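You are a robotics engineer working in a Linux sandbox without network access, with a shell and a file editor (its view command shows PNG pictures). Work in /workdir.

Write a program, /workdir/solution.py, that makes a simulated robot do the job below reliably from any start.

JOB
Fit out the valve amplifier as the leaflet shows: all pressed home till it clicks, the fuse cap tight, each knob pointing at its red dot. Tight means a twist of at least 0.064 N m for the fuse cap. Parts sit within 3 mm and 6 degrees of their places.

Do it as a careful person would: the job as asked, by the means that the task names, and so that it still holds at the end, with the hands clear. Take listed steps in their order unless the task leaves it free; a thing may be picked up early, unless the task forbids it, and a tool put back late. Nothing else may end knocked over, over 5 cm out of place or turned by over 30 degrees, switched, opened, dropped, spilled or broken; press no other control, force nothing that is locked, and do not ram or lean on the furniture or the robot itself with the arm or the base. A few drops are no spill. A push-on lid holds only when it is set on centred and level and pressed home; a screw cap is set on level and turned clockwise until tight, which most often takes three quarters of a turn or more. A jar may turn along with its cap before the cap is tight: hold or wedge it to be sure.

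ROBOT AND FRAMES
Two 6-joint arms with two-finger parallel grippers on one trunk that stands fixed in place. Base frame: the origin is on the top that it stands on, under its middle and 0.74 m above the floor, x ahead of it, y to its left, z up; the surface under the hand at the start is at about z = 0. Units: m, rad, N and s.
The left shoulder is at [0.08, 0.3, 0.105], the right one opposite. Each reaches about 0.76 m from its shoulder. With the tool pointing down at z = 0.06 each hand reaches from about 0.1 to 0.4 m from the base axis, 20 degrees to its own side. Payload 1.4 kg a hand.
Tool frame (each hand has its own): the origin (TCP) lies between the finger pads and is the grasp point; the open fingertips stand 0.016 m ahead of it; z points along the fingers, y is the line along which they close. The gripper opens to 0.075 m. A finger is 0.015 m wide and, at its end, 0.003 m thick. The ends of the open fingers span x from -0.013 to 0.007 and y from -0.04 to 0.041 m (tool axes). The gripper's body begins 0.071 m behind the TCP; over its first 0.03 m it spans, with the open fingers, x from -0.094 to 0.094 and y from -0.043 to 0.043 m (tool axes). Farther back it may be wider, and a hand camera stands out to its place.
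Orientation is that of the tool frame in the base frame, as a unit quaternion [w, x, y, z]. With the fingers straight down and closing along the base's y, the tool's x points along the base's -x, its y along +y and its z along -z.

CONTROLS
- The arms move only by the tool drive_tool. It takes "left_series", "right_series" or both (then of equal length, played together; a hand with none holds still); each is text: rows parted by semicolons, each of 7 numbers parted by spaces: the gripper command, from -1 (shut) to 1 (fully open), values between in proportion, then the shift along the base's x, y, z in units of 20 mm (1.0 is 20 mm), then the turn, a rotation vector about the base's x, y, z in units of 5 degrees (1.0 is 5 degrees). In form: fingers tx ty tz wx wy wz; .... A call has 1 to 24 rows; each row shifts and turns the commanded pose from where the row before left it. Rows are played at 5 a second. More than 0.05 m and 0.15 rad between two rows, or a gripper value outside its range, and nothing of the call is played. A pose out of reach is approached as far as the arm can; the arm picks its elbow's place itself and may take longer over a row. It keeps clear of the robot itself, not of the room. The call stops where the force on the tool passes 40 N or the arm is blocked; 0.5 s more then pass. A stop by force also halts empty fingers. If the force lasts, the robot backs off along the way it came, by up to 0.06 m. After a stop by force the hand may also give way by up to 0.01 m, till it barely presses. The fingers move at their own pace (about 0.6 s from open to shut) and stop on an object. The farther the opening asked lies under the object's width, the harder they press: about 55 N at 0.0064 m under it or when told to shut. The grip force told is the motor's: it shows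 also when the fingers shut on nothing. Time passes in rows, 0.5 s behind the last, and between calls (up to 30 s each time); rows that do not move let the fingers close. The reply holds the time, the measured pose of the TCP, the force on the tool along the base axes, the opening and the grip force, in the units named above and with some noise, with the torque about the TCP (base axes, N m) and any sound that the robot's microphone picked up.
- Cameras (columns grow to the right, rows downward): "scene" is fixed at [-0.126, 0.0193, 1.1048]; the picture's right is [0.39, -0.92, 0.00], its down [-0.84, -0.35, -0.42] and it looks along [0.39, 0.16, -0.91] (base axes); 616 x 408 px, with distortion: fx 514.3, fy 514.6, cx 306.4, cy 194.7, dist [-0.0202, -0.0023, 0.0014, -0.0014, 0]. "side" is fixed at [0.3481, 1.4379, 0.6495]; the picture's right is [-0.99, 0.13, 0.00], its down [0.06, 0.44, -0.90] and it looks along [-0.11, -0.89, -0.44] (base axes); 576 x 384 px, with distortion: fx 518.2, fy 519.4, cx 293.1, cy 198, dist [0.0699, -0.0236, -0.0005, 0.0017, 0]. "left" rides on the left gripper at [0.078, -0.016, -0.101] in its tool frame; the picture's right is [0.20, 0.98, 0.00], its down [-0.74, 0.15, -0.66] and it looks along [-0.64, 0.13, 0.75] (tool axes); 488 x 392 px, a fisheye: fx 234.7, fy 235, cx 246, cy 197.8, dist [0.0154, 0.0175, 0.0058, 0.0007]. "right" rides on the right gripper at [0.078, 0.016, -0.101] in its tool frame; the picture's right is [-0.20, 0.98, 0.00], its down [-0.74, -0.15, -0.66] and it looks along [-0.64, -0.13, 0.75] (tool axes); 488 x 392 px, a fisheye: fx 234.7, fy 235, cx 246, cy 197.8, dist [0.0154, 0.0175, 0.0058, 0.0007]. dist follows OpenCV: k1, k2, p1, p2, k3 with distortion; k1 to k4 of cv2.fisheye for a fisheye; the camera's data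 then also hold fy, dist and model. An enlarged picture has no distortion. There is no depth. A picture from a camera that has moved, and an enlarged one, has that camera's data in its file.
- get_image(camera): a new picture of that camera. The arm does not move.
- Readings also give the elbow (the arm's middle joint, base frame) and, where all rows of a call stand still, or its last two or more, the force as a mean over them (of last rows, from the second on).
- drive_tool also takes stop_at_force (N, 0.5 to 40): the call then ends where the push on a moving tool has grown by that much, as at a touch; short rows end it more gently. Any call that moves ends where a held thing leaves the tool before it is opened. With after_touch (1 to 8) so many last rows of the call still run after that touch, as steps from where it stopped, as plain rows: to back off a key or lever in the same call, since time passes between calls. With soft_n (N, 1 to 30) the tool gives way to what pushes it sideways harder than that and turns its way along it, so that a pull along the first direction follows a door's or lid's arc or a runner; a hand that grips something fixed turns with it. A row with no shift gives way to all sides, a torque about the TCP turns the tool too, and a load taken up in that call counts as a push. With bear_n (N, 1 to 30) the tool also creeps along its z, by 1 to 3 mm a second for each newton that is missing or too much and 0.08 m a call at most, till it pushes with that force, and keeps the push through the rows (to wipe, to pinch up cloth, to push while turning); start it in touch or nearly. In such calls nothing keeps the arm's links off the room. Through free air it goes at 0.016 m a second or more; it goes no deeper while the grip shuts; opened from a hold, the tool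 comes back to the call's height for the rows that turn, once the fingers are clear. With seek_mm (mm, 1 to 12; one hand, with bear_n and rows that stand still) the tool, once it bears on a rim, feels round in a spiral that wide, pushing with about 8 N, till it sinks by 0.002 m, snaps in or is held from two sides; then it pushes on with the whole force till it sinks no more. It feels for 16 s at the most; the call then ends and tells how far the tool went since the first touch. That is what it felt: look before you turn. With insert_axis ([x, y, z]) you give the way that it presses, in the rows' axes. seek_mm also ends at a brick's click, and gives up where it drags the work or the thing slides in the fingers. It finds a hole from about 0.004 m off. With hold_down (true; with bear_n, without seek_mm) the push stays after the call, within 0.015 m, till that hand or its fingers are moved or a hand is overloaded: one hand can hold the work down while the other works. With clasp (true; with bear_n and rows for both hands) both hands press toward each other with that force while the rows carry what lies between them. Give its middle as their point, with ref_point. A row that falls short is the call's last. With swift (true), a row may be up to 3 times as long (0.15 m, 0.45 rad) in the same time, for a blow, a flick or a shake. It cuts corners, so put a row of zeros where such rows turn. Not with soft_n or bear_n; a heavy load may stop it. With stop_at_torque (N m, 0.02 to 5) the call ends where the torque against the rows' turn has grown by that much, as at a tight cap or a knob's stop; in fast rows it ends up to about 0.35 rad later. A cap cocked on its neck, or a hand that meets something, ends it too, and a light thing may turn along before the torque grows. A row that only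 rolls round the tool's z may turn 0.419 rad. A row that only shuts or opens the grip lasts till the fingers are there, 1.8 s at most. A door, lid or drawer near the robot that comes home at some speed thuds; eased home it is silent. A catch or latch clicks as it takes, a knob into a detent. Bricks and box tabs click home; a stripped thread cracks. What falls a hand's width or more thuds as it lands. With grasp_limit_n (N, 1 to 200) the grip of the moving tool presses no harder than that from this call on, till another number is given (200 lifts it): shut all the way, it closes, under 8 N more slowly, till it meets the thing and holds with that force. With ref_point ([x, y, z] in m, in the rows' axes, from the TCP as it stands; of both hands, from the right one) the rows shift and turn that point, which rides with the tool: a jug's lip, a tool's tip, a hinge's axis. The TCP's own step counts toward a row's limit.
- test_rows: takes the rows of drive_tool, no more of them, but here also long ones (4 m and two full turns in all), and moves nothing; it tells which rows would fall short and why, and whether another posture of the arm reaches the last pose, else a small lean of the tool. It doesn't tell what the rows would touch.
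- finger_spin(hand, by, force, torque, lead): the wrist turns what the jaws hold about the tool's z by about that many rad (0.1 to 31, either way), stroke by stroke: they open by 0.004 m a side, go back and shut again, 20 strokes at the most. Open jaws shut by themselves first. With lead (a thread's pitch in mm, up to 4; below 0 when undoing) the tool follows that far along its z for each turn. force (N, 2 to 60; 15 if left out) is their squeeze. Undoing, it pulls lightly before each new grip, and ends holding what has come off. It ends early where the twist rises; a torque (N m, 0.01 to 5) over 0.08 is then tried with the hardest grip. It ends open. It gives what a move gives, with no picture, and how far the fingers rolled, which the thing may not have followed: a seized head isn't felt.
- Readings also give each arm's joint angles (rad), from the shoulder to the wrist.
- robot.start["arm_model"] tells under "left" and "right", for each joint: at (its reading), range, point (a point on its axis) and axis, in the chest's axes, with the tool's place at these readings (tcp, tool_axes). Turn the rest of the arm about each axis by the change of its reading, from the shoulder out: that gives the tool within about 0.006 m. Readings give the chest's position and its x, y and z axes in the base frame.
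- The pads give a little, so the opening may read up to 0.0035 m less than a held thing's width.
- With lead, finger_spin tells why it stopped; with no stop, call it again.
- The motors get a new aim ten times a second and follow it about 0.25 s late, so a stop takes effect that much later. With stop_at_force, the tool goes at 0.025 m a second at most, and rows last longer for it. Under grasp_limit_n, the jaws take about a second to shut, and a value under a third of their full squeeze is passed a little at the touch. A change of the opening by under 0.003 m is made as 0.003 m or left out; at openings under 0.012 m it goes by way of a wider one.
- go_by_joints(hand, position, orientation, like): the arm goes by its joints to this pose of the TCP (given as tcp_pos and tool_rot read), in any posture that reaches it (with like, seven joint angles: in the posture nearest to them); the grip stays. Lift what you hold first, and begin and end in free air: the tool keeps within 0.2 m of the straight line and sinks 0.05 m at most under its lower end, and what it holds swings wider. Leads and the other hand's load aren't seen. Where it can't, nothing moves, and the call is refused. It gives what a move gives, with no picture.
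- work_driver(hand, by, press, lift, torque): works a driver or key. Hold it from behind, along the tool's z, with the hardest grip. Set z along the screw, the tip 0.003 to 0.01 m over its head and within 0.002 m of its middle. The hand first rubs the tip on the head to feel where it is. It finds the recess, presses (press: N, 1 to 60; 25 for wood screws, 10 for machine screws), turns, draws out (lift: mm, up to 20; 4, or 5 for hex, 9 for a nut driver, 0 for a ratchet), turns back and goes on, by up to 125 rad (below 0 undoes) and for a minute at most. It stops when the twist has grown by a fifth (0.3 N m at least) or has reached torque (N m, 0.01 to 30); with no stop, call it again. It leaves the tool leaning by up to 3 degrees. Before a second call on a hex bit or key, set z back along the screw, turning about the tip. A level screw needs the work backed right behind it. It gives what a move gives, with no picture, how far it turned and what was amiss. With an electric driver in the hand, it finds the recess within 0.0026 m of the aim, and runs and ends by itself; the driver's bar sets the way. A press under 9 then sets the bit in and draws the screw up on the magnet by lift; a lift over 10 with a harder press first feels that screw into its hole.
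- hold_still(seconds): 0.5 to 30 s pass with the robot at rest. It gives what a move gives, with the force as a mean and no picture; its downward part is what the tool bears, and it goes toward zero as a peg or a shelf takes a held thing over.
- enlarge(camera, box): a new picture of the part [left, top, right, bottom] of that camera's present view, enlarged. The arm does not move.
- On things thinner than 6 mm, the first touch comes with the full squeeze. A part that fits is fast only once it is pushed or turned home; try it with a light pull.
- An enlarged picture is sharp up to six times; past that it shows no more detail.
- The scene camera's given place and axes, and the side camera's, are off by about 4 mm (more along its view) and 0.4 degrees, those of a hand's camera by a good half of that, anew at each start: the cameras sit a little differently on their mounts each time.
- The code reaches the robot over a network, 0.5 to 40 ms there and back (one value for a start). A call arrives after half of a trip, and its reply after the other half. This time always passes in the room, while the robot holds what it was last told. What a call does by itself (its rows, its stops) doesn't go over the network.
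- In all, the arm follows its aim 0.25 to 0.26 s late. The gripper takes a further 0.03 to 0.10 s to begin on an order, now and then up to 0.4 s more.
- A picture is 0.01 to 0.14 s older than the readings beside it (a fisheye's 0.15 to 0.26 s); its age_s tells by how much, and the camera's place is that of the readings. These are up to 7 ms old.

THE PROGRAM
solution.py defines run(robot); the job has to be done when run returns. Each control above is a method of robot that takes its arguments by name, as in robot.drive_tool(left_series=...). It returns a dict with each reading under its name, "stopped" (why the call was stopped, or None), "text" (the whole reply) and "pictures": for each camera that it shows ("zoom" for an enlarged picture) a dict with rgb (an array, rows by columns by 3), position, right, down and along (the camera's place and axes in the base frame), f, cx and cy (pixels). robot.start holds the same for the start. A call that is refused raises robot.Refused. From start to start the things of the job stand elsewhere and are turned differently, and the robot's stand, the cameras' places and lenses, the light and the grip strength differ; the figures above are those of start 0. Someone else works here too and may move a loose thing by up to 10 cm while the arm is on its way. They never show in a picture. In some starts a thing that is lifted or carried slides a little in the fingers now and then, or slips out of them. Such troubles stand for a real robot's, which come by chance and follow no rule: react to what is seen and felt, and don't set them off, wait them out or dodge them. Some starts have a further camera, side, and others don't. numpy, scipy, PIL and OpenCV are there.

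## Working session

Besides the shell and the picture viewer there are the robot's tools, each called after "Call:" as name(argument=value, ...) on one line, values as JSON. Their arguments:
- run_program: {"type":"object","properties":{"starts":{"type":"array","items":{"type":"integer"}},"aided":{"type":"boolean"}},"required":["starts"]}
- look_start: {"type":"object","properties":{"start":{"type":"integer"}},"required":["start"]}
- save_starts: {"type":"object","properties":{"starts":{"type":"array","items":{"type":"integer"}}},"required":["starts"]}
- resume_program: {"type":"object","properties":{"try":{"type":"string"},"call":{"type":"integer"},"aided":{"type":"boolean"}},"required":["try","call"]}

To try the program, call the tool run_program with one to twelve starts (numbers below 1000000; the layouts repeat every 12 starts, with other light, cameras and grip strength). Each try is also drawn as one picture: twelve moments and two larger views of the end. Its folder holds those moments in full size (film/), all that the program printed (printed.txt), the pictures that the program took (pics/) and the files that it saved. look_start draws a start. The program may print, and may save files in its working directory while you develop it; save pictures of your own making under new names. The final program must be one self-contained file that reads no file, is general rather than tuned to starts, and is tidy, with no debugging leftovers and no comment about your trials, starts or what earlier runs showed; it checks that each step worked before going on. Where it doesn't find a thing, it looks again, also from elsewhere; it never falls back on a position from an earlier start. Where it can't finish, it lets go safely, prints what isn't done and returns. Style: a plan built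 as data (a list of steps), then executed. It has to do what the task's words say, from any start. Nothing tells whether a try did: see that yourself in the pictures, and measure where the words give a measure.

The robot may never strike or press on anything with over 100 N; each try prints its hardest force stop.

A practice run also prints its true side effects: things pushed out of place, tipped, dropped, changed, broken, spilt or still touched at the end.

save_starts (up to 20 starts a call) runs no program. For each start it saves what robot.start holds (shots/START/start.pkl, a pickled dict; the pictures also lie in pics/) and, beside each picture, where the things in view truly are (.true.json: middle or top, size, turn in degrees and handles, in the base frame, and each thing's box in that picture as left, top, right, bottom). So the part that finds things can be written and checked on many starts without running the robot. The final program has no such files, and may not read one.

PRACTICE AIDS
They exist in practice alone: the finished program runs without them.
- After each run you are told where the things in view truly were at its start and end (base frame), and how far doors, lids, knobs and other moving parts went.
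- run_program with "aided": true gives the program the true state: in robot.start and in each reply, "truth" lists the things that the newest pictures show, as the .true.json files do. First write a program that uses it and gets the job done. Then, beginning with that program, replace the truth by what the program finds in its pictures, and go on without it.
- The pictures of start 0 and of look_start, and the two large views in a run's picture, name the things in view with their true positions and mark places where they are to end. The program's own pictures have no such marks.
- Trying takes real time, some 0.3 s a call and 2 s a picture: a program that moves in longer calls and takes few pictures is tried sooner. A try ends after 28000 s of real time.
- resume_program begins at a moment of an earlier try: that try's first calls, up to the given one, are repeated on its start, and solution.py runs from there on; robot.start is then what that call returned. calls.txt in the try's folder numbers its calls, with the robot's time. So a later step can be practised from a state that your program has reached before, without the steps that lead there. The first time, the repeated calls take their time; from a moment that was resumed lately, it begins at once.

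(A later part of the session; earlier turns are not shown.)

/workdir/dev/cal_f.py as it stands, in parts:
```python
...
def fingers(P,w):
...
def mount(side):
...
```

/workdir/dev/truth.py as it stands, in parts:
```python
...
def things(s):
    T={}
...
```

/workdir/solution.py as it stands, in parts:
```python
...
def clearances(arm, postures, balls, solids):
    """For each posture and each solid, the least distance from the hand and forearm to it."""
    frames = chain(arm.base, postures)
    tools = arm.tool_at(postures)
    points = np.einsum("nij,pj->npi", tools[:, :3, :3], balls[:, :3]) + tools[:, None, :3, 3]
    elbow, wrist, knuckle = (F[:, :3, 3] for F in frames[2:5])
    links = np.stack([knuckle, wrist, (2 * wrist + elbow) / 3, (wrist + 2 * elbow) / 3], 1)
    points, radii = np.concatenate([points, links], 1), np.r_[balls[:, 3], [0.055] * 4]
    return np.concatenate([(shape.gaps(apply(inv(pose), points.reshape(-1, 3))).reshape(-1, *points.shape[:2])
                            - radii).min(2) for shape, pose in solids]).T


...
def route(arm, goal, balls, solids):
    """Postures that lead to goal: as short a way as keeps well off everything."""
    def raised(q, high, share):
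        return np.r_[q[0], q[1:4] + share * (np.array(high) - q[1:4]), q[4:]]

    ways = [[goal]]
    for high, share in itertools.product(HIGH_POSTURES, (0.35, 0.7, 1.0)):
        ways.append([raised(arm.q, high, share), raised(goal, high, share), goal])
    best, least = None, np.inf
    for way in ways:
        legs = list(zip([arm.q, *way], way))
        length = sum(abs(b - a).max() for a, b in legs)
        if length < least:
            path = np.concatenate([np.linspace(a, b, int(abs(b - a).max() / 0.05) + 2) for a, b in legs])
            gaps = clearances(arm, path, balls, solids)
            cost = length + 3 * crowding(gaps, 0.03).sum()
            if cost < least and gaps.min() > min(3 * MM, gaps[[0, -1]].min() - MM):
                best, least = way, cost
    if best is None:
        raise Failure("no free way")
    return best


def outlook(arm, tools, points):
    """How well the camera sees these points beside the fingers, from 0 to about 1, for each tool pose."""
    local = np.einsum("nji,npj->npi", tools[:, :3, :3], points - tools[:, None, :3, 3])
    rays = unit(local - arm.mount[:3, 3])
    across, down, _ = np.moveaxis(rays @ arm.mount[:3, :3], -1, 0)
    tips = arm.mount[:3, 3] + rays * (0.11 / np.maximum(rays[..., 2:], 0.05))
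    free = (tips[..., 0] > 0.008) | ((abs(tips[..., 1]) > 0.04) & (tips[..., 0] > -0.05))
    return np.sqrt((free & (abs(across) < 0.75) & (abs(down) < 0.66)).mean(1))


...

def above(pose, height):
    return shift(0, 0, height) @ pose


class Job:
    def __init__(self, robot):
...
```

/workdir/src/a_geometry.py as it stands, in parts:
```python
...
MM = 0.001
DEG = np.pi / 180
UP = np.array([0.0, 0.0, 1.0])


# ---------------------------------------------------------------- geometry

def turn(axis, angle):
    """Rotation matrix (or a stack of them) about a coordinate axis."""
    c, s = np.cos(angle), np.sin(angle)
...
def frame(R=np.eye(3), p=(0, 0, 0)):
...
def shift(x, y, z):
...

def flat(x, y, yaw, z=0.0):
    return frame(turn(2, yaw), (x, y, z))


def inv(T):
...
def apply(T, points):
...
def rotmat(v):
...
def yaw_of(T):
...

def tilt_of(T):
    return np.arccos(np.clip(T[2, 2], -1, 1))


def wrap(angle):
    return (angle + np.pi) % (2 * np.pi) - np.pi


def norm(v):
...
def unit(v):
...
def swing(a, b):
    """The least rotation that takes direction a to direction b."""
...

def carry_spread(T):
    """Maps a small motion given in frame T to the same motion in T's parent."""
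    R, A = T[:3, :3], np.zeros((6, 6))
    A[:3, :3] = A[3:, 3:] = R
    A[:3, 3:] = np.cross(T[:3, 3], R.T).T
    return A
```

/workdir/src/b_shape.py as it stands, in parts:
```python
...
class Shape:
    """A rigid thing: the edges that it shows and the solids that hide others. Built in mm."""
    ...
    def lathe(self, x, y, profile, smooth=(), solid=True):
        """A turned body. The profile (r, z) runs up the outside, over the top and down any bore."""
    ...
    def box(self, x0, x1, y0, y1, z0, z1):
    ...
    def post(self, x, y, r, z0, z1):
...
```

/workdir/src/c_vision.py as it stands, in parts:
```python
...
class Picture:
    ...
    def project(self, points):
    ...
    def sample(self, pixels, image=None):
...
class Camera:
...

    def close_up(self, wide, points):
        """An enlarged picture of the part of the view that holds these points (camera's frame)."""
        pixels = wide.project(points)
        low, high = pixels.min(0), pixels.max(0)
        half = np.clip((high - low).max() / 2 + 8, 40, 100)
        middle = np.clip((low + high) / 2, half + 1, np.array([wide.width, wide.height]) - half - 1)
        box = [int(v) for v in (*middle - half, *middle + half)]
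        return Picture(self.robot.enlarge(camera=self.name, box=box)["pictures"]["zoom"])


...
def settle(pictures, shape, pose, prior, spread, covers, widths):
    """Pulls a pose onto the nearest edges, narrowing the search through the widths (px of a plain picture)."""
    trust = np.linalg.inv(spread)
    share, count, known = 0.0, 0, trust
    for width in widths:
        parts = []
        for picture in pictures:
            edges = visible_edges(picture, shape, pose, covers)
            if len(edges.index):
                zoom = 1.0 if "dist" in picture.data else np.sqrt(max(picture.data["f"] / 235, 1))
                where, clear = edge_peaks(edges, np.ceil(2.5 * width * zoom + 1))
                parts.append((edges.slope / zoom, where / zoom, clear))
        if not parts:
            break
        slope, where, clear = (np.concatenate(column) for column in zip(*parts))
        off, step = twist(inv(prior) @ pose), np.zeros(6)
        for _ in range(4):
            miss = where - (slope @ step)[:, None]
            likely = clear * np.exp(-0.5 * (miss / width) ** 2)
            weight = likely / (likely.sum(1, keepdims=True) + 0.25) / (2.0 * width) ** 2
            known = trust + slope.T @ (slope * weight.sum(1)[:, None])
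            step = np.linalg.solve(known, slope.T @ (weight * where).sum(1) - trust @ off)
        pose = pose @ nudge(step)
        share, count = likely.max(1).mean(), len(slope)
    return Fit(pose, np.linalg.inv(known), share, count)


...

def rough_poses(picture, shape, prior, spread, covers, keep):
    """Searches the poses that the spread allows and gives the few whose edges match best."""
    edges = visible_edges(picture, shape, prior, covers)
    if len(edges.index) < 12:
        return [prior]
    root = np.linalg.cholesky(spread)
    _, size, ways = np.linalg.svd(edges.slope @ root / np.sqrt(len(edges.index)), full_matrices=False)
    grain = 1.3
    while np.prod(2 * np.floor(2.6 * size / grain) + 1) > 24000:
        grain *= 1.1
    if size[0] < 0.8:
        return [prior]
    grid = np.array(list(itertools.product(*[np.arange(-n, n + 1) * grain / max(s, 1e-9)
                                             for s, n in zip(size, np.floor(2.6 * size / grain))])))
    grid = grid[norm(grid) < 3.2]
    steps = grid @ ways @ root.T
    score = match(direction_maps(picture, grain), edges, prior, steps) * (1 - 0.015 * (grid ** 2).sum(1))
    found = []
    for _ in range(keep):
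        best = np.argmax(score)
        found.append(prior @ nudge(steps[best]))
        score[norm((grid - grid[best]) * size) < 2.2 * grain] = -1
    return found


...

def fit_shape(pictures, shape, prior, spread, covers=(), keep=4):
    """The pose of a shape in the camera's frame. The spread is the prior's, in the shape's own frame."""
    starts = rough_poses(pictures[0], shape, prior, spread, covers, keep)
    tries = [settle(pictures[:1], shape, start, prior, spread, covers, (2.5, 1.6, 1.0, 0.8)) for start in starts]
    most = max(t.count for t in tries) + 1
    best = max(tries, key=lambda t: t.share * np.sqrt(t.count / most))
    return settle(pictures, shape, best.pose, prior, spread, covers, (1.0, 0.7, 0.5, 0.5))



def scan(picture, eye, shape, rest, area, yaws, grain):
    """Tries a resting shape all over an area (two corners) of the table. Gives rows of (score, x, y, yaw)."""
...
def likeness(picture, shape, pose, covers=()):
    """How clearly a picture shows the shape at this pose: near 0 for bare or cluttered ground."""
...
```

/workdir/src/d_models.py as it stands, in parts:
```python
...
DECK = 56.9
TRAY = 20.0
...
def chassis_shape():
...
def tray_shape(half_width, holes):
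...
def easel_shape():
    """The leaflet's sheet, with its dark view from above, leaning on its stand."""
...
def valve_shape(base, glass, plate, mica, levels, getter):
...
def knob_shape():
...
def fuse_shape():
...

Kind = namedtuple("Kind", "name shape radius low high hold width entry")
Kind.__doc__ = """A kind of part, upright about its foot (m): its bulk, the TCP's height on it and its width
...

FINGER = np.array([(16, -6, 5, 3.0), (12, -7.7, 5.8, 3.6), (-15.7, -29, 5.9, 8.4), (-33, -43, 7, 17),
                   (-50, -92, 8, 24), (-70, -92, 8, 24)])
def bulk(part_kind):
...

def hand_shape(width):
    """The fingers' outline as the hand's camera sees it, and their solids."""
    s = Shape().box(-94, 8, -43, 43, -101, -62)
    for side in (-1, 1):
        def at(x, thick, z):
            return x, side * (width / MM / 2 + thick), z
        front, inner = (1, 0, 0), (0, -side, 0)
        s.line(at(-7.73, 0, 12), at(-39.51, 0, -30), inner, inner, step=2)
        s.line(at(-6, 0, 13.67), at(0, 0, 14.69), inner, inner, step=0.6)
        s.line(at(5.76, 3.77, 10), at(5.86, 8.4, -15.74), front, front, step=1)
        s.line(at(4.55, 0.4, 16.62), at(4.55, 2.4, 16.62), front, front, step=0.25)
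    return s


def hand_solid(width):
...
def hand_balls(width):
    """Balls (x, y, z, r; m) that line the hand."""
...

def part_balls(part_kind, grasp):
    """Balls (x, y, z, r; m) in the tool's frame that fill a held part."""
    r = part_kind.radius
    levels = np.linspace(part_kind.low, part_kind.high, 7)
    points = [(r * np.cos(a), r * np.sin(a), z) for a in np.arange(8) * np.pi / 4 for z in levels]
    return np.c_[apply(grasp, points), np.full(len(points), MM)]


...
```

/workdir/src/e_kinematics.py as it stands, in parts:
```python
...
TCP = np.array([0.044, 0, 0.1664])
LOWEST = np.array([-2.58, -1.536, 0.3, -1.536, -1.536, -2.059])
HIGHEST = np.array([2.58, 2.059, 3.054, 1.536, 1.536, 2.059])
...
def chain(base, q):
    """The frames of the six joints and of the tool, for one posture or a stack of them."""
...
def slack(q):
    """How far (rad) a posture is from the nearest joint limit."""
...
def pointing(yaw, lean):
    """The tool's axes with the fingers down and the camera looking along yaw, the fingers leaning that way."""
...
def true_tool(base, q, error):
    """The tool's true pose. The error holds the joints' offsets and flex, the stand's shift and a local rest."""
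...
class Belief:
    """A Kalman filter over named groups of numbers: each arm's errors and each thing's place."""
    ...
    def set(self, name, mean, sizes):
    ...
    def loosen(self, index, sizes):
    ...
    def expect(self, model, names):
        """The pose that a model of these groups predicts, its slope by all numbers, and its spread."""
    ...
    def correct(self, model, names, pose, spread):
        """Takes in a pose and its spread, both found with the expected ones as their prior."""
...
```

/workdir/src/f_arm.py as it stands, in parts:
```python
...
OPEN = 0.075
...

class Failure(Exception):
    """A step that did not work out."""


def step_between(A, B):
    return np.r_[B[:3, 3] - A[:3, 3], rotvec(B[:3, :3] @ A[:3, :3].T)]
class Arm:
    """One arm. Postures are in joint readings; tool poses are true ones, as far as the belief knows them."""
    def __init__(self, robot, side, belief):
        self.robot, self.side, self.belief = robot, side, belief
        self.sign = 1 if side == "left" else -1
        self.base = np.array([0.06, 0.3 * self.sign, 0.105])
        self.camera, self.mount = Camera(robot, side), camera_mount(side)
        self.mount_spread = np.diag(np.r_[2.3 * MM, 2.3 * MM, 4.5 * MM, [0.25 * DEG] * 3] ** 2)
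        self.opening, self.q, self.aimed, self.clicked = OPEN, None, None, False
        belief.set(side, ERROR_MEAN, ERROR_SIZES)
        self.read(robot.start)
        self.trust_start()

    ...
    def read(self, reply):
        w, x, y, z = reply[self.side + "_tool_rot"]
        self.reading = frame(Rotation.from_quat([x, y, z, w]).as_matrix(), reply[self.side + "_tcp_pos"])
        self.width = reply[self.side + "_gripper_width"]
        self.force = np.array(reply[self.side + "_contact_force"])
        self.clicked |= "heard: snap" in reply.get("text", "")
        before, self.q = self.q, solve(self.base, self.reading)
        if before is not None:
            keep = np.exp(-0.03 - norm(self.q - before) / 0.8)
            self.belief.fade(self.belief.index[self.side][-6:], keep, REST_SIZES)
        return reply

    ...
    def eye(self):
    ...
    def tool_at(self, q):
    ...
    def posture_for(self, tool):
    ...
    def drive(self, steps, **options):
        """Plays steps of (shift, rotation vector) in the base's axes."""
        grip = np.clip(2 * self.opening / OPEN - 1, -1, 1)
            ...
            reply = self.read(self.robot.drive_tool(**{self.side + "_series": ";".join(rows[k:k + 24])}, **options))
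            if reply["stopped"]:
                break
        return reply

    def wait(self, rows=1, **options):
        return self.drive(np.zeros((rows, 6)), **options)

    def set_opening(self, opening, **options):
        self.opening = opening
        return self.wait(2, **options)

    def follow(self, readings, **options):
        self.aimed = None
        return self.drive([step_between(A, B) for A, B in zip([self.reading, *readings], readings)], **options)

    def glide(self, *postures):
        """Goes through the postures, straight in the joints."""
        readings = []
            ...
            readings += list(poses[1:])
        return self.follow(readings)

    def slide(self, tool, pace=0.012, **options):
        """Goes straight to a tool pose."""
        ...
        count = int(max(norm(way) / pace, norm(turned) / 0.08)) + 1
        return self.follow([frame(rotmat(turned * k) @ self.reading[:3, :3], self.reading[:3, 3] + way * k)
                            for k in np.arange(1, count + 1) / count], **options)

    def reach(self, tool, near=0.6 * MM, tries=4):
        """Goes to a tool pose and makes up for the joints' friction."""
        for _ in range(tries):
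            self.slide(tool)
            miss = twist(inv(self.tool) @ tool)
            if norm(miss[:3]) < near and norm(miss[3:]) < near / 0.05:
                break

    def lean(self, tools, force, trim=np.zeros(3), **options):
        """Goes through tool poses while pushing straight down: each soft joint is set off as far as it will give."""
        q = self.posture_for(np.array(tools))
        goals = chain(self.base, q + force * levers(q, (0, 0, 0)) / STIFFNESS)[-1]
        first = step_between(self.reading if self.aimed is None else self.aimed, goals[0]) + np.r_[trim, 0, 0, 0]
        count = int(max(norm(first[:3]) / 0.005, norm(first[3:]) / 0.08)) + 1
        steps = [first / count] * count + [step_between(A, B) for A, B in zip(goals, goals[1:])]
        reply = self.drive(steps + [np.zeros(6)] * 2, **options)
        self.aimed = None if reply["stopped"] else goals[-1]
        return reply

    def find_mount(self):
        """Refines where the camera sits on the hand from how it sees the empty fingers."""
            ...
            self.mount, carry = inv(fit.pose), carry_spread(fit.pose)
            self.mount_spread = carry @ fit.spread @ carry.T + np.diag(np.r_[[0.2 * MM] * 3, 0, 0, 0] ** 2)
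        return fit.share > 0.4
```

```bash
cd /workdir && python - <<'E'
p='src/d_models.py'; s=open(p).read()
a=s.index('Kind = namedtuple'); b=s.index('FINGER = ')
s=s[:a]+'''# A kind of part, upright about its foot: its bulk, the TCP's height on it and its width there.
Kind = namedtuple("Kind", "name shape radius low high hold width")


def kind(name, shape, *sizes):
    return Kind(name, shape, *(np.array(sizes) * MM))


OUTPUT = kind("output valve", valve_shape(
    [(15.7, 0), (15.7, 17.9), (0, 17.9)], [(14.94, 17.9), (14.94, 64.3), (10.7, 72.7), (0, 75.5)],
    7.28, 9.78, (26.85, 56.7), [(13.38, 63.05), (11, 72.15), (0, 72.15)]), 15.7, -10, 75.5, 42, 30)
RECTIFIER = kind("rectifier valve", valve_shape(
    [(15.8, 0), (15.8, 17.8), (0, 17.8)], [(14.64, 17.8), (18.65, 47.7), (13.2, 61.2), (13.2, 71.8), (9.3, 79.5), (0, 82)],
    7.3, 9.79, (26.96, 56.6), [(11.63, 71.16), (8.5, 78.05), (0, 78.05)]), 18.7, -10, 82, 76.5, 27)
PREAMP = kind("preamp valve", valve_shape(
    [(10.1, 0), (10.1, 2.65), (0, 2.65)], [(10.34, 2), (10.34, 39.5), (6, 45.5), (1.3, 50.3)],
    5.05, 6.76, (10.97, 31.3), [(9.3, 38.07), (5.37, 44), (0, 44)]), 10.4, -7, 50.3, 27, 20.7)
SHIELD = kind("valve shield", Shape().lathe(0, 0, [(13.77, 0), (13.77, 62), (12.53, 64.2), (5.76, 64.2)], smooth=(1,)),
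              13.8, 0, 64.2, 38, 27.5)
FUSE = kind("fuse", fuse_shape(), 3.2, 0, 32, 36, 6.3)
CAP = kind("fuse cap", Shape().lathe(0, 0, [(10.1, 0), (10.1, 22.85), (8.82, 25.08), (0, 25.08)], smooth=(1,)),
           10.2, 0, 25.1, 25, 20)
LENS = kind("pilot lens", Shape().lathe(0, 0, [(8.68, 0), (8.68, 10.2), (6.45, 15.5), (0, 17)], smooth=(1, 2)),
            8.7, 0, 17, 18.5, 17.4)
KNOB = kind("knob", knob_shape(), 13.6, 0, 17.9, 21.5, 22.4)

# A thing that rests on the table: rest leads from its place there to its shape, and a search
# takes it for found at a likeness of clear.
Body = namedtuple("Body", "name shape rest clear")
TABLE = Body("table", Shape().box(-2000, 2000, -2000, 2000, -100, 0).post(0, 0, 45, 0, 900)
             .post(60, 300, 55, 0, 150).post(60, -300, 55, 0, 150), frame(), None)
CHASSIS = Body("chassis", chassis_shape(), shift(0, 0, DECK * MM), 0.22)
BLOCK = Body("valve block", tray_shape(65, [(-35, -60, 11.14), (-35, 60, 11.14), (35, 0, 11.14)]),
             shift(0, 0, TRAY * MM), 0.18)
BOARD = Body("parts board", tray_shape(85, [(0, 0, 4.25)]), shift(0, 0, TRAY * MM), 0.26)
LEAFLET = Body("leaflet", easel_shape(), frame(), 0.4)
STANDS = (CHASSIS, BOARD, BLOCK)
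STOCK = ([(OUTPUT, BLOCK, -35, y, 0) for y in (-60, 60)] + [(RECTIFIER, BLOCK, 35, 0, 0)]
         + [(PREAMP, BLOCK, 35, y, 0) for y in (-65, 65)] + [(SHIELD, BOARD, x, 62, 0) for x in (-58, 58)]
         + [(FUSE, BOARD, 0, 0, -12), (CAP, BOARD, 58, 0, 0), (LENS, BOARD, -58, 0, 0)]
         + [(KNOB, BOARD, x, -62, 0) for x in (-58, 0, 58)])

'''+s[b:]
s=s.replace('''def hand_shape(width):''','''def lying(part_kind):
    """The pose of a part that lies along x, with its middle over the origin."""
    return frame(turn(1, 90 * DEG), (-(part_kind.low + part_kind.high) / 2, 0, part_kind.radius))


def hand_shape(width):''')
s=s.replace('''def part_balls(part_kind, grasp):
    """Balls (x, y, z, r; m) in the tool's frame that fill a held part."""
    r = part_kind.radius
    levels = np.linspace(part_kind.low, part_kind.high, 7)
    points = [(r * np.cos(a), r * np.sin(a), z) for a in np.arange(8) * np.pi / 4 for z in levels]
    return np.c_[apply(grasp, points), np.full(len(points), MM)]
''','''def skin(part_kind, pose):
    """Points all round a part."""
    r, levels = part_kind.radius, np.linspace(part_kind.low, part_kind.high, 7)
    return apply(pose, [(r * np.cos(a), r * np.sin(a), z) for a in np.arange(8) * np.pi / 4 for z in levels])
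''')
open(p,'w').write(s)

p='src/a_geometry.py'; s=open(p).read()
s=s.replace('''UP = np.array([0.0, 0.0, 1.0])
''','''UP = np.array([0.0, 0.0, 1.0])
YAWS = np.arange(24) * 15 * DEG


class Failure(Exception):
    """Something that did not work out."""
''')
s=s.replace('''def flat(''','''def above(pose, height):
    return shift(0, 0, height) @ pose


def flat(''')
s=s.replace('''def tilt_of(T):
    return np.arccos(np.clip(T[2, 2], -1, 1))
''','''def tilt_of(T):
    return np.arccos(np.clip(T[2, 2], -1, 1))


def place_of(T):
    return np.r_[T[:2, 3], yaw_of(T)]
''')
s=s.replace('''def carry_spread(T):''','''def spread_of(millimetres, degrees):
    return np.diag(np.r_[np.array(millimetres) * MM, np.array(degrees) * DEG] ** 2)


def carry_spread(T):''')
open(p,'w').write(s)

p='src/c_vision.py'; s=open(p).read()
s=s.replace('''def fit_shape(pictures, shape, prior, spread, covers=(), keep=4):''','''def fit_shape(pictures, shape, prior, spread, covers=(), start=None):''')
s=s.replace("starts = rough_poses(pictures[0], shape, prior, spread, covers, keep)","starts = rough_poses(pictures[0], shape, prior, spread, covers) if start is None else [start]")
s=s.replace("def rough_poses(picture, shape, prior, spread, covers, keep):","def rough_poses(picture, shape, prior, spread, covers):").replace("for _ in range(keep):\n        best","for _ in range(4):\n        best")
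s=s.replace('''        half = np.clip((high - low).max() / 2 + 8, 40, 100)
        middle = np.clip((low + high) / 2, half + 1, np.array([wide.width, wide.height]) - half - 1)
''','''        half = np.clip((high - low).max() / 2 + 8, 40, widest / 2)
        middle = np.clip((low + high) / 2, half + 1, np.array([wide.width, wide.height]) - half - 1)
''').replace("def close_up(self, wide, points):","def close_up(self, wide, points, widest=200):")
s+='''
def pointer_turn(picture, pose):
    """By how much a knob's dark pointer line is turned from where its pose has it."""
    angles = np.arange(-180, 180) * DEG
    lines = np.array([[(x, y, 17.8) for y in np.linspace(3, 9, 13)] for x in (-2.3, -0.5, 0.5, 2.3)]) * MM
    points = apply(pose, np.einsum("aij,lpj->alpi", turn(2, angles), lines))
    tone = picture.sample(picture.project(points).reshape(len(angles), -1, 2))[..., 0].reshape(len(angles), 4, -1)
    return angles[np.argmax(np.minimum(tone[:, 0] - tone[:, 1], tone[:, 3] - tone[:, 2]).mean(1))]

'''
open(p,'w').write(s)

p='src/f_arm.py'; s=open(p).read()
s=s.replace('''class Failure(Exception):
    """A step that did not work out."""


''','')
s=s.replace("np.diag(np.r_[2.3 * MM, 2.3 * MM, 4.5 * MM, [0.25 * DEG] * 3] ** 2)","spread_of((2.3, 2.3, 4.5), (0.25, 0.25, 0.25))")
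s=s.replace("np.diag(np.r_[[0.2 * MM] * 3, 0, 0, 0] ** 2)\n        return fit.share > 0.4\n","spread_of((0.2, 0.2, 0.2), (0, 0, 0))\n")
s=s.replace('''        self.clicked |=''','''        self.torque = reply[self.side + "_ft_torque"][2]
        self.clicked |=''').replace('''        self.force = np.array(reply[self.side + "_contact_force"])
''','')
s=s.replace('''            if reply["stopped"]:
                break
        return reply
''','''            if reply["stopped"]:
                self.aimed = None
                raise Failure(f"the {self.side} arm was stopped: {reply['stopped']}")
''')
s=s.replace('''        return self.drive(np.zeros((rows, 6)), **options)''','''        self.drive(np.zeros((rows, 6)), **options)''').replace("        return self.wait(2, **options)","        self.wait(2, **options)")
s=s.replace('''    def follow(self, readings, **options):
        self.aimed = None
        return self.drive([step_between(A, B) for A, B in zip([self.reading, *readings], readings)], **options)''','''    def follow(self, readings):
        self.aimed = None
        self.drive([step_between(A, B) for A, B in zip([self.reading, *readings], readings)])''')
s=s.replace("        return self.follow(readings)","        self.follow(readings)")
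s=s.replace("def slide(self, tool, pace=0.012, **options):","def slide(self, tool, pace=0.012):").replace('''        return self.follow([frame(rotmat(turned * k) @ self.reading[:3, :3], self.reading[:3, 3] + way * k)
                            for k in np.arange(1, count + 1) / count], **options)
''','''        self.follow([frame(rotmat(turned * k) @ self.reading[:3, :3], self.reading[:3, 3] + way * k)
                     for k in np.arange(1, count + 1) / count])

    def rise(self, height, pace=0.012):
        """Goes straight up by height, or as far as the arm reaches."""
        for share in (1.0, 0.8, 0.6, 0.4, 0.2):
            if slack(self.posture_for(above(self.tool, share * height))) > -0.02:
                return self.slide(above(self.tool, share * height), pace)
''')
s=s.replace("trim=np.zeros(3), **options):","trim=np.zeros(3)):").replace('''        reply = self.drive(steps + [np.zeros(6)] * 2, **options)
        self.aimed = None if reply["stopped"] else goals[-1]
        return reply
''','''        self.drive(steps + [np.zeros(6)] * 2)
        self.aimed = goals[-1]

    def mean_torque(self, count):
        """The torque on the tool about the vertical, as a mean of several readings."""
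        readings = []
        for _ in range(count):
            self.wait()
            readings.append(self.torque)
        return np.mean(readings)
''').replace('''        q = self.posture_for(np.array(tools))
''','''        q = self.posture_for(np.array(tools))
        if slack(q).min() < -0.1:
            raise Failure("a pose is out of reach")
''')
open(p,'w').write(s)
E
cat > src/g_bench.py <<'E'
# ---------------------------------------------------------------- what stands on the table

class Part:
    """A part of the kit. Its pose is given on its parent: a body, an arm's tool, or (when lost) the base."""

    def __init__(self, part_kind, parent, pose):
        self.kind, self.parent, self.pose, self.fitted = part_kind, parent, pose, False


class Bench:
    """What is known of the things on the table."""

    def __init__(self, belief):
        self.belief, self.bodies = belief, []
        self.parts = [Part(part_kind, body, shift(*np.array(place) * MM)) for part_kind, body, *place in STOCK]
        self.add(TABLE, np.zeros(3), np.zeros(3))

    def add(self, body, place, sizes):
        self.bodies = [other for other in self.bodies if other is not body] + [body]
        self.belief.set(body.name, place, sizes)

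    def move(self, part, parent, pose):
        if part.parent in self.bodies and part.parent not in STANDS:
            self.bodies.remove(part.parent)
        part.parent, part.pose = parent, pose

    def single_out(self, part, place, rest, sizes):
        """Makes a part a body of its own, whose place is learnt by itself."""
        self.move(part, Body(f"{part.kind.name} {self.parts.index(part)}", Shape(), rest, None), frame())
        self.add(part.parent, place, sizes)

    def pose(self, body):
        if isinstance(body, Arm):
            return body.tool
        return frame() if body is None else flat(*self.belief[body.name]) @ body.rest

    def pose_of(self, thing):
        return self.pose(thing.parent) @ thing.pose

    def parts_on(self, parent, but=()):
        return [part for part in self.parts if part.parent is parent and part not in but]

    def dressed(self, body, but=()):
        shape = Shape().add(body.shape, frame())
        for part in self.parts_on(body, but):
            shape.add(part.kind.shape, part.pose)
        return shape

    def landmarks(self, body):
        points = self.dressed(body).creases[:, 0]
        return apply(self.pose(body), points[::max(len(points) // 150, 1)])

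    def solids(self, but=()):
        """The bodies with the bulk of their parts, as (shape, pose)."""
        found = []
        for body in self.bodies:
            shape = Shape().add(body.shape, frame())
            for part in self.parts_on(body, but):
                shape.add(bulk(part.kind), part.pose)
            if body not in but and (len(shape.tubes) or shape.hulls):
                found.append((shape, self.pose(body)))
        return found

    def obstacles(self, arm, but=()):
        return self.solids(but) + [(Shape().post(60, -300 * arm.sign, 65, 0, 450), frame())]

    def covers(self, eye, arm=None, but=()):
        """What may hide things from a camera, as (shape, pose in the camera's frame, margin)."""
        found = [(shape, inv(eye) @ pose, 1.5 * MM) for shape, pose in self.solids([TABLE, *but])]
        if arm:
            found.append((hand_solid(arm.width), inv(arm.mount), MM))
            found += [(bulk(part.kind), inv(arm.mount) @ part.pose, MM) for part in self.parts_on(arm, but)]
        return found

    def sight(self, arm, body, pictures, but=(), start=None):
        """Finds a body with its parts in a hand's pictures, and learns from it where body and hand are."""
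        def model(error, place):
            return inv(true_tool(arm.base, arm.q, error) @ arm.mount) @ flat(*place) @ body.rest

        names = [arm.side, body.name]
        prior, _, spread = self.belief.expect(model, names)
        ground = [] if body in STANDS else STANDS
        covers = self.covers(arm.eye, arm, [body, *ground])
        fit = fit_shape(pictures, self.dressed(body, but), prior, spread, covers, start)
        seen = fit.share > 0.33 and fit.count > (200 if body in STANDS else 20)
        if seen:
            self.belief.correct(model, names, fit.pose, fit.spread)
        return seen

    def take_bearings(self, arm, picture):
        """Learns where the hand is from whichever large body it sees best."""
        views = [(outlook(arm, arm.tool[None], self.landmarks(body))[0] - norm(self.pose(body)[:3, 3] - arm.tool[:3, 3]),
                  body) for body in STANDS if body in self.bodies]
        for view, body in sorted(views, key=lambda pair: -pair[0]):
            if view > 0.15 and self.sight(arm, body, [picture]):
                break


# ---------------------------------------------------------------- choosing poses and ways

def clearances(arm, postures, balls, solids):
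    """For each posture and each solid, the least distance from the hand and forearm to it."""
    if len(postures) > 100:
        return np.concatenate([clearances(arm, some, balls, solids) for some in np.array_split(postures, 2)])
    frames = chain(arm.base, postures)
    tools = arm.tool_at(postures)
    points = np.einsum("nij,pj->npi", tools[:, :3, :3], balls[:, :3]) + tools[:, None, :3, 3]
    elbow, wrist, knuckle = (F[:, :3, 3] for F in frames[2:5])
    links = np.stack([knuckle, wrist, (2 * wrist + elbow) / 3, (wrist + 2 * elbow) / 3], 1)
    points, radii = np.concatenate([points, links], 1), np.r_[balls[:, 3], [0.055] * 4]
    return np.concatenate([(shape.gaps(apply(inv(pose), points.reshape(-1, 3))).reshape(-1, *points.shape[:2])
                            - radii).min(2) for shape, pose in solids]).T


def crowding(gaps, wanted):
    return (np.maximum(1 - gaps / wanted, 0) ** 2).sum(-1)


HIGH_POSTURES = [(-0.2, 1.35, 1.45), (-0.7, 1.7, 1.45), (-0.5, 1.0, 1.45)]


def route(arm, goal, balls, solids):
    """Postures that lead to goal: as short a way as keeps well off everything."""
    def raised(q, high, share):
        return np.r_[q[0], q[1:4] + share * (np.array(high) - q[1:4]), q[4:]]

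    ways = [[goal]]
    for high, share in itertools.product(HIGH_POSTURES, (0.35, 0.7, 1.0)):
        ways.append([raised(arm.q, high, share), raised(goal, high, share), goal])
    best, least = None, np.inf
    for way in ways:
        legs = list(zip([arm.q, *way], way))
        length = sum(abs(b - a).max() for a, b in legs)
        if length < least:
            path = np.concatenate([np.linspace(a, b, int(abs(b - a).max() / 0.05) + 2) for a, b in legs])
            gaps = clearances(arm, path, balls, solids)
            cost = length + 3 * crowding(gaps, 0.03).sum()
            if cost < least and (gaps > np.minimum(3 * MM, gaps[[0, -1]].min(0) - MM)).all():
                best, least = way, cost
    if best is None:
        raise Failure("no free way")
    return best


def outlook(arm, tools, points):
    """How well the camera sees these points beside the fingers, from 0 to about 1, for each tool pose."""
    local = np.einsum("nji,npj->npi", tools[:, :3, :3], points - tools[:, None, :3, 3])
    rays = unit(local - arm.mount[:3, 3])
    across, down, ahead = np.moveaxis(rays @ arm.mount[:3, :3], -1, 0)
    tips = arm.mount[:3, 3] + rays * (0.11 / np.maximum(rays[..., 2:], 0.05))
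    free = (tips[..., 0] > 0.008) | ((abs(tips[..., 1]) > 0.04) & (tips[..., 0] > -0.05))
    return np.sqrt((free & (abs(across) < 0.75) & (abs(down) < 0.66) & (ahead > 0)).mean(1))


def rate(arm, tools, lifts, opening, solids, landmarks=None):
    """A cost for working at each tool pose and these heights above it; infinite where it can't be done."""
    postures = np.stack([arm.posture_for(above(tools, lift)) for lift in lifts], 1)
    room = slack(postures).min(1)
    cost, good = np.full(len(tools), np.inf), np.flatnonzero(room > 0.03)
    if len(good):
        gaps = clearances(arm, postures[good].reshape(-1, 6), hand_balls(opening), solids)
        gaps = gaps.reshape(len(good), len(lifts), -1).min(1)
        cost[good] = (4 * crowding(gaps, 0.016) + 3 * np.maximum(1 - room[good] / 0.2, 0) ** 2
                      + 0.1 * postures[good, 0, 5] ** 2 + 0.3 * np.maximum(postures[good, 0, 1] - 0.5, 0)
                      + np.where(gaps.min(1) < MM, np.inf, 0))
        if landmarks is not None:
            cost[good] += 1.5 * (1 - outlook(arm, tools[good], landmarks))
    return cost


E
cat > src/h_job.py <<'E'
# ---------------------------------------------------------------- finding things

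View = namedtuple("View", "camera picture eye arm")
Find = namedtuple("Find", "likeness view close pose rest")
LOOSE = spread_of((5, 5, 7), (2, 2, 3))
BENCH_AREA = np.array([(0.05, -0.75), (0.5, 0.75)])


def around(point, reach):
    return np.array([point[:2] - reach, point[:2] + reach])


def overlap(a, b):
    return np.array([np.maximum(a[0], b[0]), np.minimum(a[1], b[1])])


class Scout:
    """The robot as it moves its arms about and looks for things."""

    def __init__(self, robot):
        self.robot, self.belief = robot, Belief()
        self.arms = [Arm(robot, side, self.belief) for side in ("left", "right")]
        self.bench = Bench(self.belief)

    def travel(self, arm, goal):
        held = [np.pad(skin(part.kind, part.pose), ((0, 0), (0, 1))) for part in self.bench.parts_on(arm)]
        balls = np.concatenate([hand_balls(max(arm.opening, arm.width)), *held])
        for _ in range(3):
            arm.glide(*route(arm, goal, balls, self.bench.obstacles(arm)))
            if abs(arm.q - goal).max() < 0.12:
                return
        raise Failure(f"the {arm.side} arm does not get there")

    def park(self, but=None):
        for arm in self.arms:
            if arm is not but and abs(arm.q - arm.parked).max() > 0.15:
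                self.travel(arm, arm.parked)

    def vantage(self, spot):
        """Takes a hand to where it looks down on a spot from well above, and gives that arm."""
        options, R = [], pointing(YAWS[:, None], np.array([-30, -15, 0, 15]) * DEG).reshape(-1, 3, 3)
        for arm in self.arms:
            sight = unit(arm.mount[:3, :3] @ (0, -0.25, 1))
            tools = np.concatenate([frame(R, spot - R @ (arm.mount[:3, 3] + sight * far)) for far in (0.32, 0.36)])
            cost = rate(arm, tools, [0], OPEN, self.bench.obstacles(arm)) + 3 * (1 + tools[:, 2, :3] @ sight)
            cost += 3 * norm(spot - arm.base) + np.where(tools[:, 2, 3] < 0.17, np.inf, 0)
            options.append((cost.min(), arm, arm.posture_for(tools[np.argmin(cost)])))
        cost, arm, posture = min(options, key=lambda option: option[0])
        if np.isfinite(cost):
            self.park(but=arm)
            if not self.bench.parts_on(arm):
                arm.opening = OPEN
            self.travel(arm, posture)
            arm.wait()
            return arm

    def fixed_views(self, area):
        self.park()
        for name in ("scene", "side"):
            if name in self.robot.start["pictures"]:
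                camera = Camera(self.robot, name)
                picture = camera.wide()
                yield View(camera, picture, picture.pose, None), area

    def hand_views(self, area):
        """Views from above that cover an area, from its middle outward."""
        middle, counts = area.mean(0), np.maximum(np.round((area[1] - area[0]) / 0.32 - 0.5), 0)
        spots = middle + 0.16 * np.array(list(itertools.product(*[np.arange(-n, n + 1) for n in counts])))
        spots = np.unique(np.minimum(spots, (0.34, np.inf)), axis=0)
        for spot in spots[np.argsort(norm(spots - middle))]:
            arm = self.vantage(np.r_[spot, 0])
            if arm:
                picture = arm.camera.wide()
                self.bench.take_bearings(arm, picture)
                yield View(arm.camera, picture, arm.eye, arm), overlap(area, around(spot, 0.3))

    def search(self, view, shape, options, but):
        """The best likeness of a shape in a view. The options are (rest, area, yaws, whether a pose is possible)."""
        back, covers = inv(view.eye), self.bench.covers(view.eye, view.arm, but)
        large = np.ptp(shape.creases[:, 0], axis=0).max() > 0.15
        hints = [(score, flat(*place), rest, possible) for rest, area, yaws, possible in options for score, *place
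                 in scan(view.picture, view.eye, shape, rest, area, yaws, 2.5 if large else 1.6)]
        tried = []
        for _, place, rest, possible in sorted(hints, key=lambda hint: -hint[0]):
            pose = place @ rest
            if len(tried) < 30 and possible(pose) and all(
                    norm(pose[:3, 3] - other[:3, 3]) > 0.008 or norm(pose[:3, :3] - other[:3, :3]).max() > 0.25
                    for other in (done @ its_rest for _, done, its_rest in tried)):
                fit = settle([view.picture], shape, back @ pose, back @ pose, LOOSE, covers, (2.5, 1.6, 1.0, 0.8))
                tried.append((likeness(view.picture, shape, fit.pose, covers), place, rest))
        tried.sort(key=lambda hint: -hint[0])
        best, looked = Find(0.0, view, None, None, None), []
        for clear, place, rest in tried:
            if len(looked) < 3 and clear > 0.7 * tried[0][0] and all(norm(place[:3, 3] - p) > 0.02 for p in looked):
                looked.append(place[:3, 3])
                close = view.camera.close_up(view.picture, apply(back @ place @ rest, 1.2 * shape.creases[:, 0]), 370)
                for quarter in range(4):
                    pose = fit_shape([close], shape, back @ place @ flat(0, 0, quarter * np.pi / 2) @ rest, LOOSE, covers).pose
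                    best = max(best, Find(likeness(close, shape, pose, covers), view, close, pose, rest), key=lambda f: f[0])
        return best

    def learn(self, body, find):
        """Takes a found body's place into the belief."""
        view = find.view
        place = place_of(view.eye @ find.pose @ inv(body.rest))
        if view.arm and body is not LEAFLET:
            self.bench.add(body, place, (0.03, 0.03, 8 * DEG))
            self.bench.sight(view.arm, body, [view.picture, find.close], start=find.pose)
        else:
            far = norm(find.pose[:3, 3])
            doubt = (0.003 + 0.006 * far) * far / view.eye[2, 3]
            self.bench.add(body, place, (doubt, doubt, 1.5 * DEG))

    def free(self, points, but):
        return all(shape.gaps(apply(inv(pose), points)).min() > 0 for shape, pose in self.bench.solids(but))

    def locate(self, body, area):
        """Looks for a large body with the fixed cameras, then with the hands'. Tells whether it was found."""
        def possible(pose):
            return self.free(apply(pose, [(x, y, -0.005) for x in (-0.05, 0, 0.05) for y in (-0.06, 0, 0.06)]), but)

        but = [body, TABLE] + [other for other in self.bench.bodies if other.clear is None]
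        for view, part_of_area in itertools.chain(self.fixed_views(area), self.hand_views(area)):
            find = self.search(view, self.bench.dressed(body), [(body.rest, part_of_area, YAWS, possible)], but)
            if find.likeness > body.clear:
                self.learn(body, find)
                return True
        return False

    def rests(self, part_kind, area):
        """Where and how a loose part may stand or lie within an area, as options for a search."""
        def borne(level):
            def possible(pose):
                points = apply(pose, np.outer(np.array([0.15, 0.5, 0.85]) * part_kind.high, UP))
                return self.free(points, []) and not self.free(np.r_[points[1, :2], level - 0.002][None], [])
            return possible

        options = []
        for body in (TABLE, *STANDS):
            level, region = body.rest[2, 3], area
            if body is not TABLE:
                points = apply(self.bench.pose(body), body.shape.creases[:, 0])[:, :2]
                region = overlap(area, (points.min(0), points.max(0)))
            options.append((above(lying(part_kind), level), region, YAWS, borne(level)))
            if part_kind.low == 0 or body is BLOCK:
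                options.append((shift(0, 0, level), region, YAWS[:1], borne(level)))
        return options

    def hunt(self, part):
        """Looks for a lost part from several sides, first near where it was, then farther off."""
        for reach in (0.2, 0.36):
            for view, area in self.hand_views(around(part.pose[:3, 3], reach)):
                find = self.search(view, part.kind.shape, self.rests(part.kind, area), [])
                if find.likeness > (0.18 if part.kind.low else 0.25):
                    if part.kind is KNOB and tilt_of(find.rest) < 0.1:
                        find = find._replace(pose=find.pose @ flat(0, 0, pointer_turn(find.close, find.pose)))
                    self.bench.single_out(part, np.zeros(3), find.rest, np.ones(3))
                    return self.learn(part.parent, find)
        raise Failure(f"the {part.kind.name} is nowhere to be seen")

    def survey(self):
        """Lifts the arms out of the way, gauges the hands' cameras and finds what stands on the table."""
        for arm in self.arms:
            arm.glide(np.r_[arm.q[0], 0, 1.45, 1.45, 0, 0])
            for opening in (0.045, OPEN):
                arm.set_opening(opening)
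                arm.wait()
                arm.find_mount()
            arm.glide(arm.parked)
        for body in STANDS:
            if not self.locate(body, BENCH_AREA):
                raise Failure(f"the {body.name} is nowhere to be seen")
        self.locate(LEAFLET, np.array([(0.4, -0.75), (0.7, 0.75)]))


# ---------------------------------------------------------------- handling parts

# Where a part is to go. It first meets something at the height entry above there, and has to find
# its way in at the height catch, unless it is within lead of the axis.
Place = namedtuple("Place", "parent pose entry catch lead cost", defaults=(0.0, 0.0, 0.0, 0.0))
Way = namedtuple("Way", "cost arm part grasp place setting")
PLAY = 0.014
APPROACH = 0.06
LIGHT = 2.0
HARDEST_GRIP = 200
STROKE = 5
IN_HAND = spread_of((1.2, 0.3, 1.2), (0.4, 2, 0.4))
SLID = spread_of((5, 0.3, 5), (0.4, 8, 0.4))


def stands(pose):
    return tilt_of(pose) < 30 * DEG


def from_above(grasp):
    return tilt_of(grasp) > 142 * DEG


def grasps(part_kind, upright):
    """The tool's poses on a part that are worth trying, each of them to be turned about its axis."""
    if upright:
        leans = [0] if part_kind is CAP else [-20, -10, 0, 10, 20, 30]
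        return frame(pointing(0, np.array(leans) * DEG), (0, 0, part_kind.hold))
    R = pointing(0, np.r_[-120:-40:5, 45:125:5] * DEG)
    heights = (min(0.9 * part_kind.high, part_kind.hold + 0.006), 0.33 * part_kind.high)
    return np.concatenate([frame(R, (0, 0, z)) for z in heights]) @ shift(0, 0, min(part_kind.radius - 0.0197, 0))


def opening_for(part_kind, upright):
    return (part_kind.width if upright else 2 * part_kind.radius) + PLAY


def clear_top(part_kind, pose):
    """How far the hand must rise from its hold for the fingertips to stand well above the part."""
    return 0.028 + (part_kind.high - part_kind.hold if stands(pose) else part_kind.radius)


def centred(pose):
    """A held part's pose, moved into the plane midway between the fingers."""
    return frame(swing(pose[:3, 2], unit(pose[:3, 2] * (1, 0, 1))) @ pose[:3, :3], pose[:3, 3] * (1, 0, 1))


class Handler(Scout):
    """The robot as it picks parts up and sets them down."""

    def __init__(self, robot):
        super().__init__(robot)
        self.shifted = None

    def choose(self, parts, places):
        """The best arm, part, grasp, place and setting-down there; None if there is none."""
        bench, best = self.bench, Way(np.inf, *[None] * 5)
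        for arm, part in itertools.product(self.arms, parts):
            if part.parent in self.arms and part.parent is not arm:
                continue
            pose, solids = bench.pose_of(part), bench.obstacles(arm, [part])
            holds = inv(part.pose)[None] if part.parent is arm else grasps(part.kind, stands(pose))
            opening = opening_for(part.kind, from_above(holds[0]))
            holds = frame(turn(2, YAWS))[:, None] @ holds
            if part.parent is arm:
                taking = np.where(YAWS == 0, 0, np.inf)[:, None]
            else:
                top = clear_top(part.kind, pose)
                taking = rate(arm, pose @ holds.reshape(-1, 4, 4), (0, top / 2, top), opening, solids,
                              bench.landmarks(part.parent)).reshape(holds.shape[:2])
                taking += 3 * np.arccos(-(pose @ holds)[..., 2, 2].clip(-1, 1)) ** 2
            for place in places if np.isfinite(taking).any() else ():
                goal, setting = bench.pose_of(place), np.full(taking.shape, np.inf)
                fixed = part.kind is KNOB or not stands(goal)
                worth = np.isfinite(taking) if fixed else np.isfinite(taking).any(0) & np.ones(taking.shape, bool)
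                lifts = (0, place.entry, max(place.entry + 0.015, clear_top(part.kind, goal)))
                setting[worth] = rate(arm, goal @ holds[worth], lifts, opening, solids,
                                      None if place.parent is TABLE else bench.landmarks(place.parent))
                if part.kind is CAP and place.parent is CHASSIS:
                    setting = np.max([np.roll(setting, k, 0) for k in range(STROKE + 1)], 0)
                cost = taking[:, None] + setting[None] + place.cost
                if fixed:
                    cost[~np.eye(len(YAWS), dtype=bool)] = np.inf
                i, j, k = np.unravel_index(np.argmin(cost), cost.shape)
                if cost[i, j, k] < best.cost:
                    best = Way(cost[i, j, k], arm, part, holds[i, k], place, holds[j, k])
        return best if best.arm else None

    def approach(self, arm, tool):
        """Goes to about APPROACH above a tool pose, from where the hand can see whether the way down is free."""
        self.park(but=arm)
        postures = [arm.posture_for(above(tool, share * APPROACH)) for share in (1.0, 0.7, 0.4, 0.0)]
        posture = next((q for q in postures if slack(q) > -0.12), None)
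        if posture is None:
            raise Failure("a pose is out of reach")
        self.travel(arm, posture.clip(LOWEST + 0.04, HIGHEST - 0.04))

    def pictures(self, arm, part):
        """A wide picture and a close one of a part."""
        arm.wait()
        wide = arm.camera.wide()
        return [wide, arm.camera.close_up(wide, skin(part.kind, inv(arm.eye) @ self.bench.pose_of(part)))]

    def confirm(self, arm, body, pictures, but=()):
        if body is TABLE:
            self.bench.take_bearings(arm, pictures[0])
        elif not self.bench.sight(arm, body, pictures, but):
            self.shifted = body
            raise Failure(f"the {body.name} is not where it was")

    def see_loose(self, arm, part):
        """Finds the part that is about to be taken."""
        bench, pictures = self.bench, self.pictures(arm, part)
        if part.parent in STANDS:
            self.confirm(arm, part.parent, pictures, [part])
            pose = bench.pose_of(part)
            bench.single_out(part, place_of(pose), shift(0, 0, pose[2, 3]), (1.5 * MM, 1.5 * MM, 2 * DEG))
        else:
            bench.take_bearings(arm, pictures[0])
            self.belief.loosen(self.belief.index[part.parent.name], (0.5 * MM, 0.5 * MM, DEG))
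        if part.kind is KNOB and stands(part.parent.rest):
            turned = pointer_turn(pictures[1], inv(arm.eye) @ bench.pose_of(part))
            self.belief.mean[self.belief.index[part.parent.name][2]] += turned * (abs(turned) > 15 * DEG)
        if not bench.sight(arm, part.parent, pictures[::-1]):
            bench.move(part, None, bench.pose_of(part))
            raise Failure(f"the {part.kind.name} is not where it was")

    def take(self, way, places):
        arm, part, bench = way.arm, way.part, self.bench
        top = clear_top(part.kind, bench.pose_of(part))
        arm.opening = opening_for(part.kind, from_above(way.grasp))
        self.approach(arm, above(bench.pose_of(part) @ way.grasp, top))
        self.see_loose(arm, part)
        way = self.choose([part], places)
        if way is None or way.arm is not arm:
            return
        self.travel(arm, arm.posture_for(above(bench.pose_of(part) @ way.grasp, top + 0.004)))
        for height in (top - 0.008, 0.002, 0):
            self.see_loose(arm, part)
            arm.reach(above(bench.pose_of(part) @ way.grasp, height))
        arm.set_opening(0, grasp_limit_n=HARDEST_GRIP)
        arm.wait(2)
        if not part.kind.width - 0.0045 < arm.width < 2 * part.kind.radius + 0.002:
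            arm.set_opening(opening_for(part.kind, False))
            raise Failure(f"the fingers missed the {part.kind.name}")
        bench.move(part, arm, centred(inv(arm.tool) @ bench.pose_of(part)))
        arm.rise(0.015, pace=0.005)
        arm.rise(max(top - 0.015, 0.02))

    def check_grip(self, arm):
        """Tells whether the arm still has its part; if not, the part counts as lost from here."""
        part = self.bench.parts_on(arm)[0]
        if arm.width < part.kind.width - 0.0045:
            self.bench.move(part, None, self.bench.pose_of(part))
        return part.parent is arm

    def watch(self, way):
        """Finds the place and the held part in one view."""
        arm, part = way.arm, way.part
        pictures = self.pictures(arm, part)
        if not self.check_grip(arm):
            raise Failure(f"the {part.kind.name} slipped out")
        self.confirm(arm, way.place.parent, pictures)
        prior, covers = centred(part.pose), self.bench.covers(arm.eye, arm, [part, *self.bench.bodies])
        carry, fits = carry_spread(inv(prior)), []
        for spread in (IN_HAND, SLID):
            spread = carry @ spread @ carry.T + spread_of((0, 0, 0), (0, 0, 4))
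            fits.append(fit_shape(pictures[::-1], part.kind.shape, inv(arm.mount) @ prior, spread, covers))
        fit = fits[1] if fits[1].share > fits[0].share + 0.06 else fits[0]
        if fit.share > 0.3:
            part.pose = arm.mount @ fit.pose

    def aim(self, way, height, turned=0.0):
        """The tool pose that has the held part on its place's axis at this height."""
        goal, part = above(self.bench.pose_of(way.place), height) @ flat(0, 0, turned), way.part
        if part.kind is KNOB:
            return goal @ inv(part.pose)
        R = (goal @ way.setting)[:3, :3]
        R = swing(R @ part.pose[:3, 2], goal[:3, 2]) @ R
        return frame(R, goal[:3, 3] - R @ part.pose[:3, 3])

    def offset(self, way):
        """How far the part's foot is from its place."""
        return self.bench.pose_of(way.part)[:3, 3] - self.bench.pose_of(way.place)[:3, 3]

    def bring(self, part, places):
        """Carries a held part to just above the best of the places and gives the way chosen."""
        for first in (True, False):
            way = self.choose([part], places)
            if way is None:
                raise Failure(f"the {part.kind.name} can't be set down as it is held")
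            if first:
                self.approach(way.arm, self.aim(way, way.place.entry + 0.015))
            else:
                self.travel(way.arm, way.arm.posture_for(self.aim(way, way.place.entry + 0.015)))
            self.watch(way)
        way.arm.reach(self.aim(way, way.place.entry + 0.005))
        self.watch(way)
        if way.place.catch < way.place.entry:
            way.arm.reach(self.aim(way, way.place.entry + 0.002))
            way.arm.slide(self.aim(way, way.place.catch + 0.006), pace=0.004)
            self.watch(way)
        way.arm.reach(self.aim(way, way.place.catch + 0.003))
        return way

    def push(self, way, force, trim=0.0, stir=0.0):
        """Aims the held part at its place's axis, as deep as it is now, and pushes it down with this force.

        A share (trim) of what it is off is made up for good; stir is the radius of a spiral that closes on the axis.
        Gives how far it sank.
        """
        off = self.offset(way)
        tool = self.aim(way, off[2])
        spiral = [shift(*(stir * k / 20 * np.array([np.cos(k), np.sin(k), 0]))) @ tool for k in range(20, 0, -1)]
        way.arm.lean((spiral if stir else []) + [tool], force, -trim * off * (1, 1, 0))
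        return off[2] - self.offset(way)[2]

    def sink(self, way):
        """Lets the held part down until it bears lightly on something."""
        rests = 0
        while rests < 2 and self.offset(way)[2] > -0.006:
            sunk = self.push(way, LIGHT + 0.5 * rests, trim=0.5 * (rests == 0))
            rests = 0 if sunk > 0.7 * MM else rests + 1

    def enter(self, way):
        """Lets the held part down onto its place and feels round, pressing lightly, until it is in."""
        for count, stir in enumerate((0, 3, 4, 4, 5, 5, 6, 3, 4, 5, 6)):
            if stir and count % 2 == 0:
                self.watch(way)
            if stir:
                self.push(way, LIGHT, trim=0.7, stir=stir * MM)
            self.sink(way)
            off = self.offset(way)
            if not way.place.catch or off[2] < way.place.catch - 1.7 * MM or norm(off[:2]) < way.place.lead:
                return
        raise Failure(f"the {way.part.kind.name} does not go in")

    def release(self, way):
        """Takes the load off the part, lets go of it where it is meant to be and lifts the hand clear."""
        arm, part, place = way.arm, way.part, way.place
        for _ in range(2):
            self.push(way, 0)
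        arm.set_opening(opening_for(part.kind, from_above(way.setting)))
        arm.wait()
        if place.parent is TABLE:
            spot = place_of(self.bench.pose_of(part) @ inv(lying(part.kind)))
            self.bench.single_out(part, spot, lying(part.kind), (8 * MM, 8 * MM, 5 * DEG))
        else:
            self.bench.move(part, place.parent, place.pose)
        arm.rise(clear_top(part.kind, self.bench.pose_of(part)))

    def homes(self, part_kind):
        """The free places in the stock where this kind of part can stand."""
        places = [Place(body, shift(*np.array(spot) * MM), *[-part_kind.low - spot[2] * MM] * 2)
                  for other, body, *spot in STOCK if other is part_kind or other.low == part_kind.low < 0]
        return [place for place in places if self.free(apply(self.bench.pose_of(place), [(0, 0, 0.016)]), [])]

    def beds(self, part):
        """Places on the table nearby where a part would lie so that it can be taken for standing up."""
        bench, places = self.bench, []
        start = bench.pose_of(part)[:3, 3]
        arm = min(self.arms, key=lambda arm: norm(start - arm.base))
        hold = grasps(part.kind, False)[18]
        for step in itertools.product(np.arange(-3, 4) * 0.035, repeat=2):
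            spot = start[:2] + step
            pose = flat(*spot, np.arctan2(*(arm.base[:2] - spot)[::-1])) @ lying(part.kind)
            if self.free(skin(part.kind, pose)[:, None] + 0.02 * np.array(
                    [(1, 0, 0), (-1, 0, 0), (0, 1, 0), (0, -1, 0)]), [part, TABLE]):
                cost = rate(arm, frame(turn(2, YAWS[::12])) @ hold, (0,), OPEN, [])
                places.append(Place(TABLE, pose, cost=cost.min() + 5 * norm(np.array(step))))
        return sorted(places, key=lambda place: place.cost)[:12]
E
```

```text
(no output)
```

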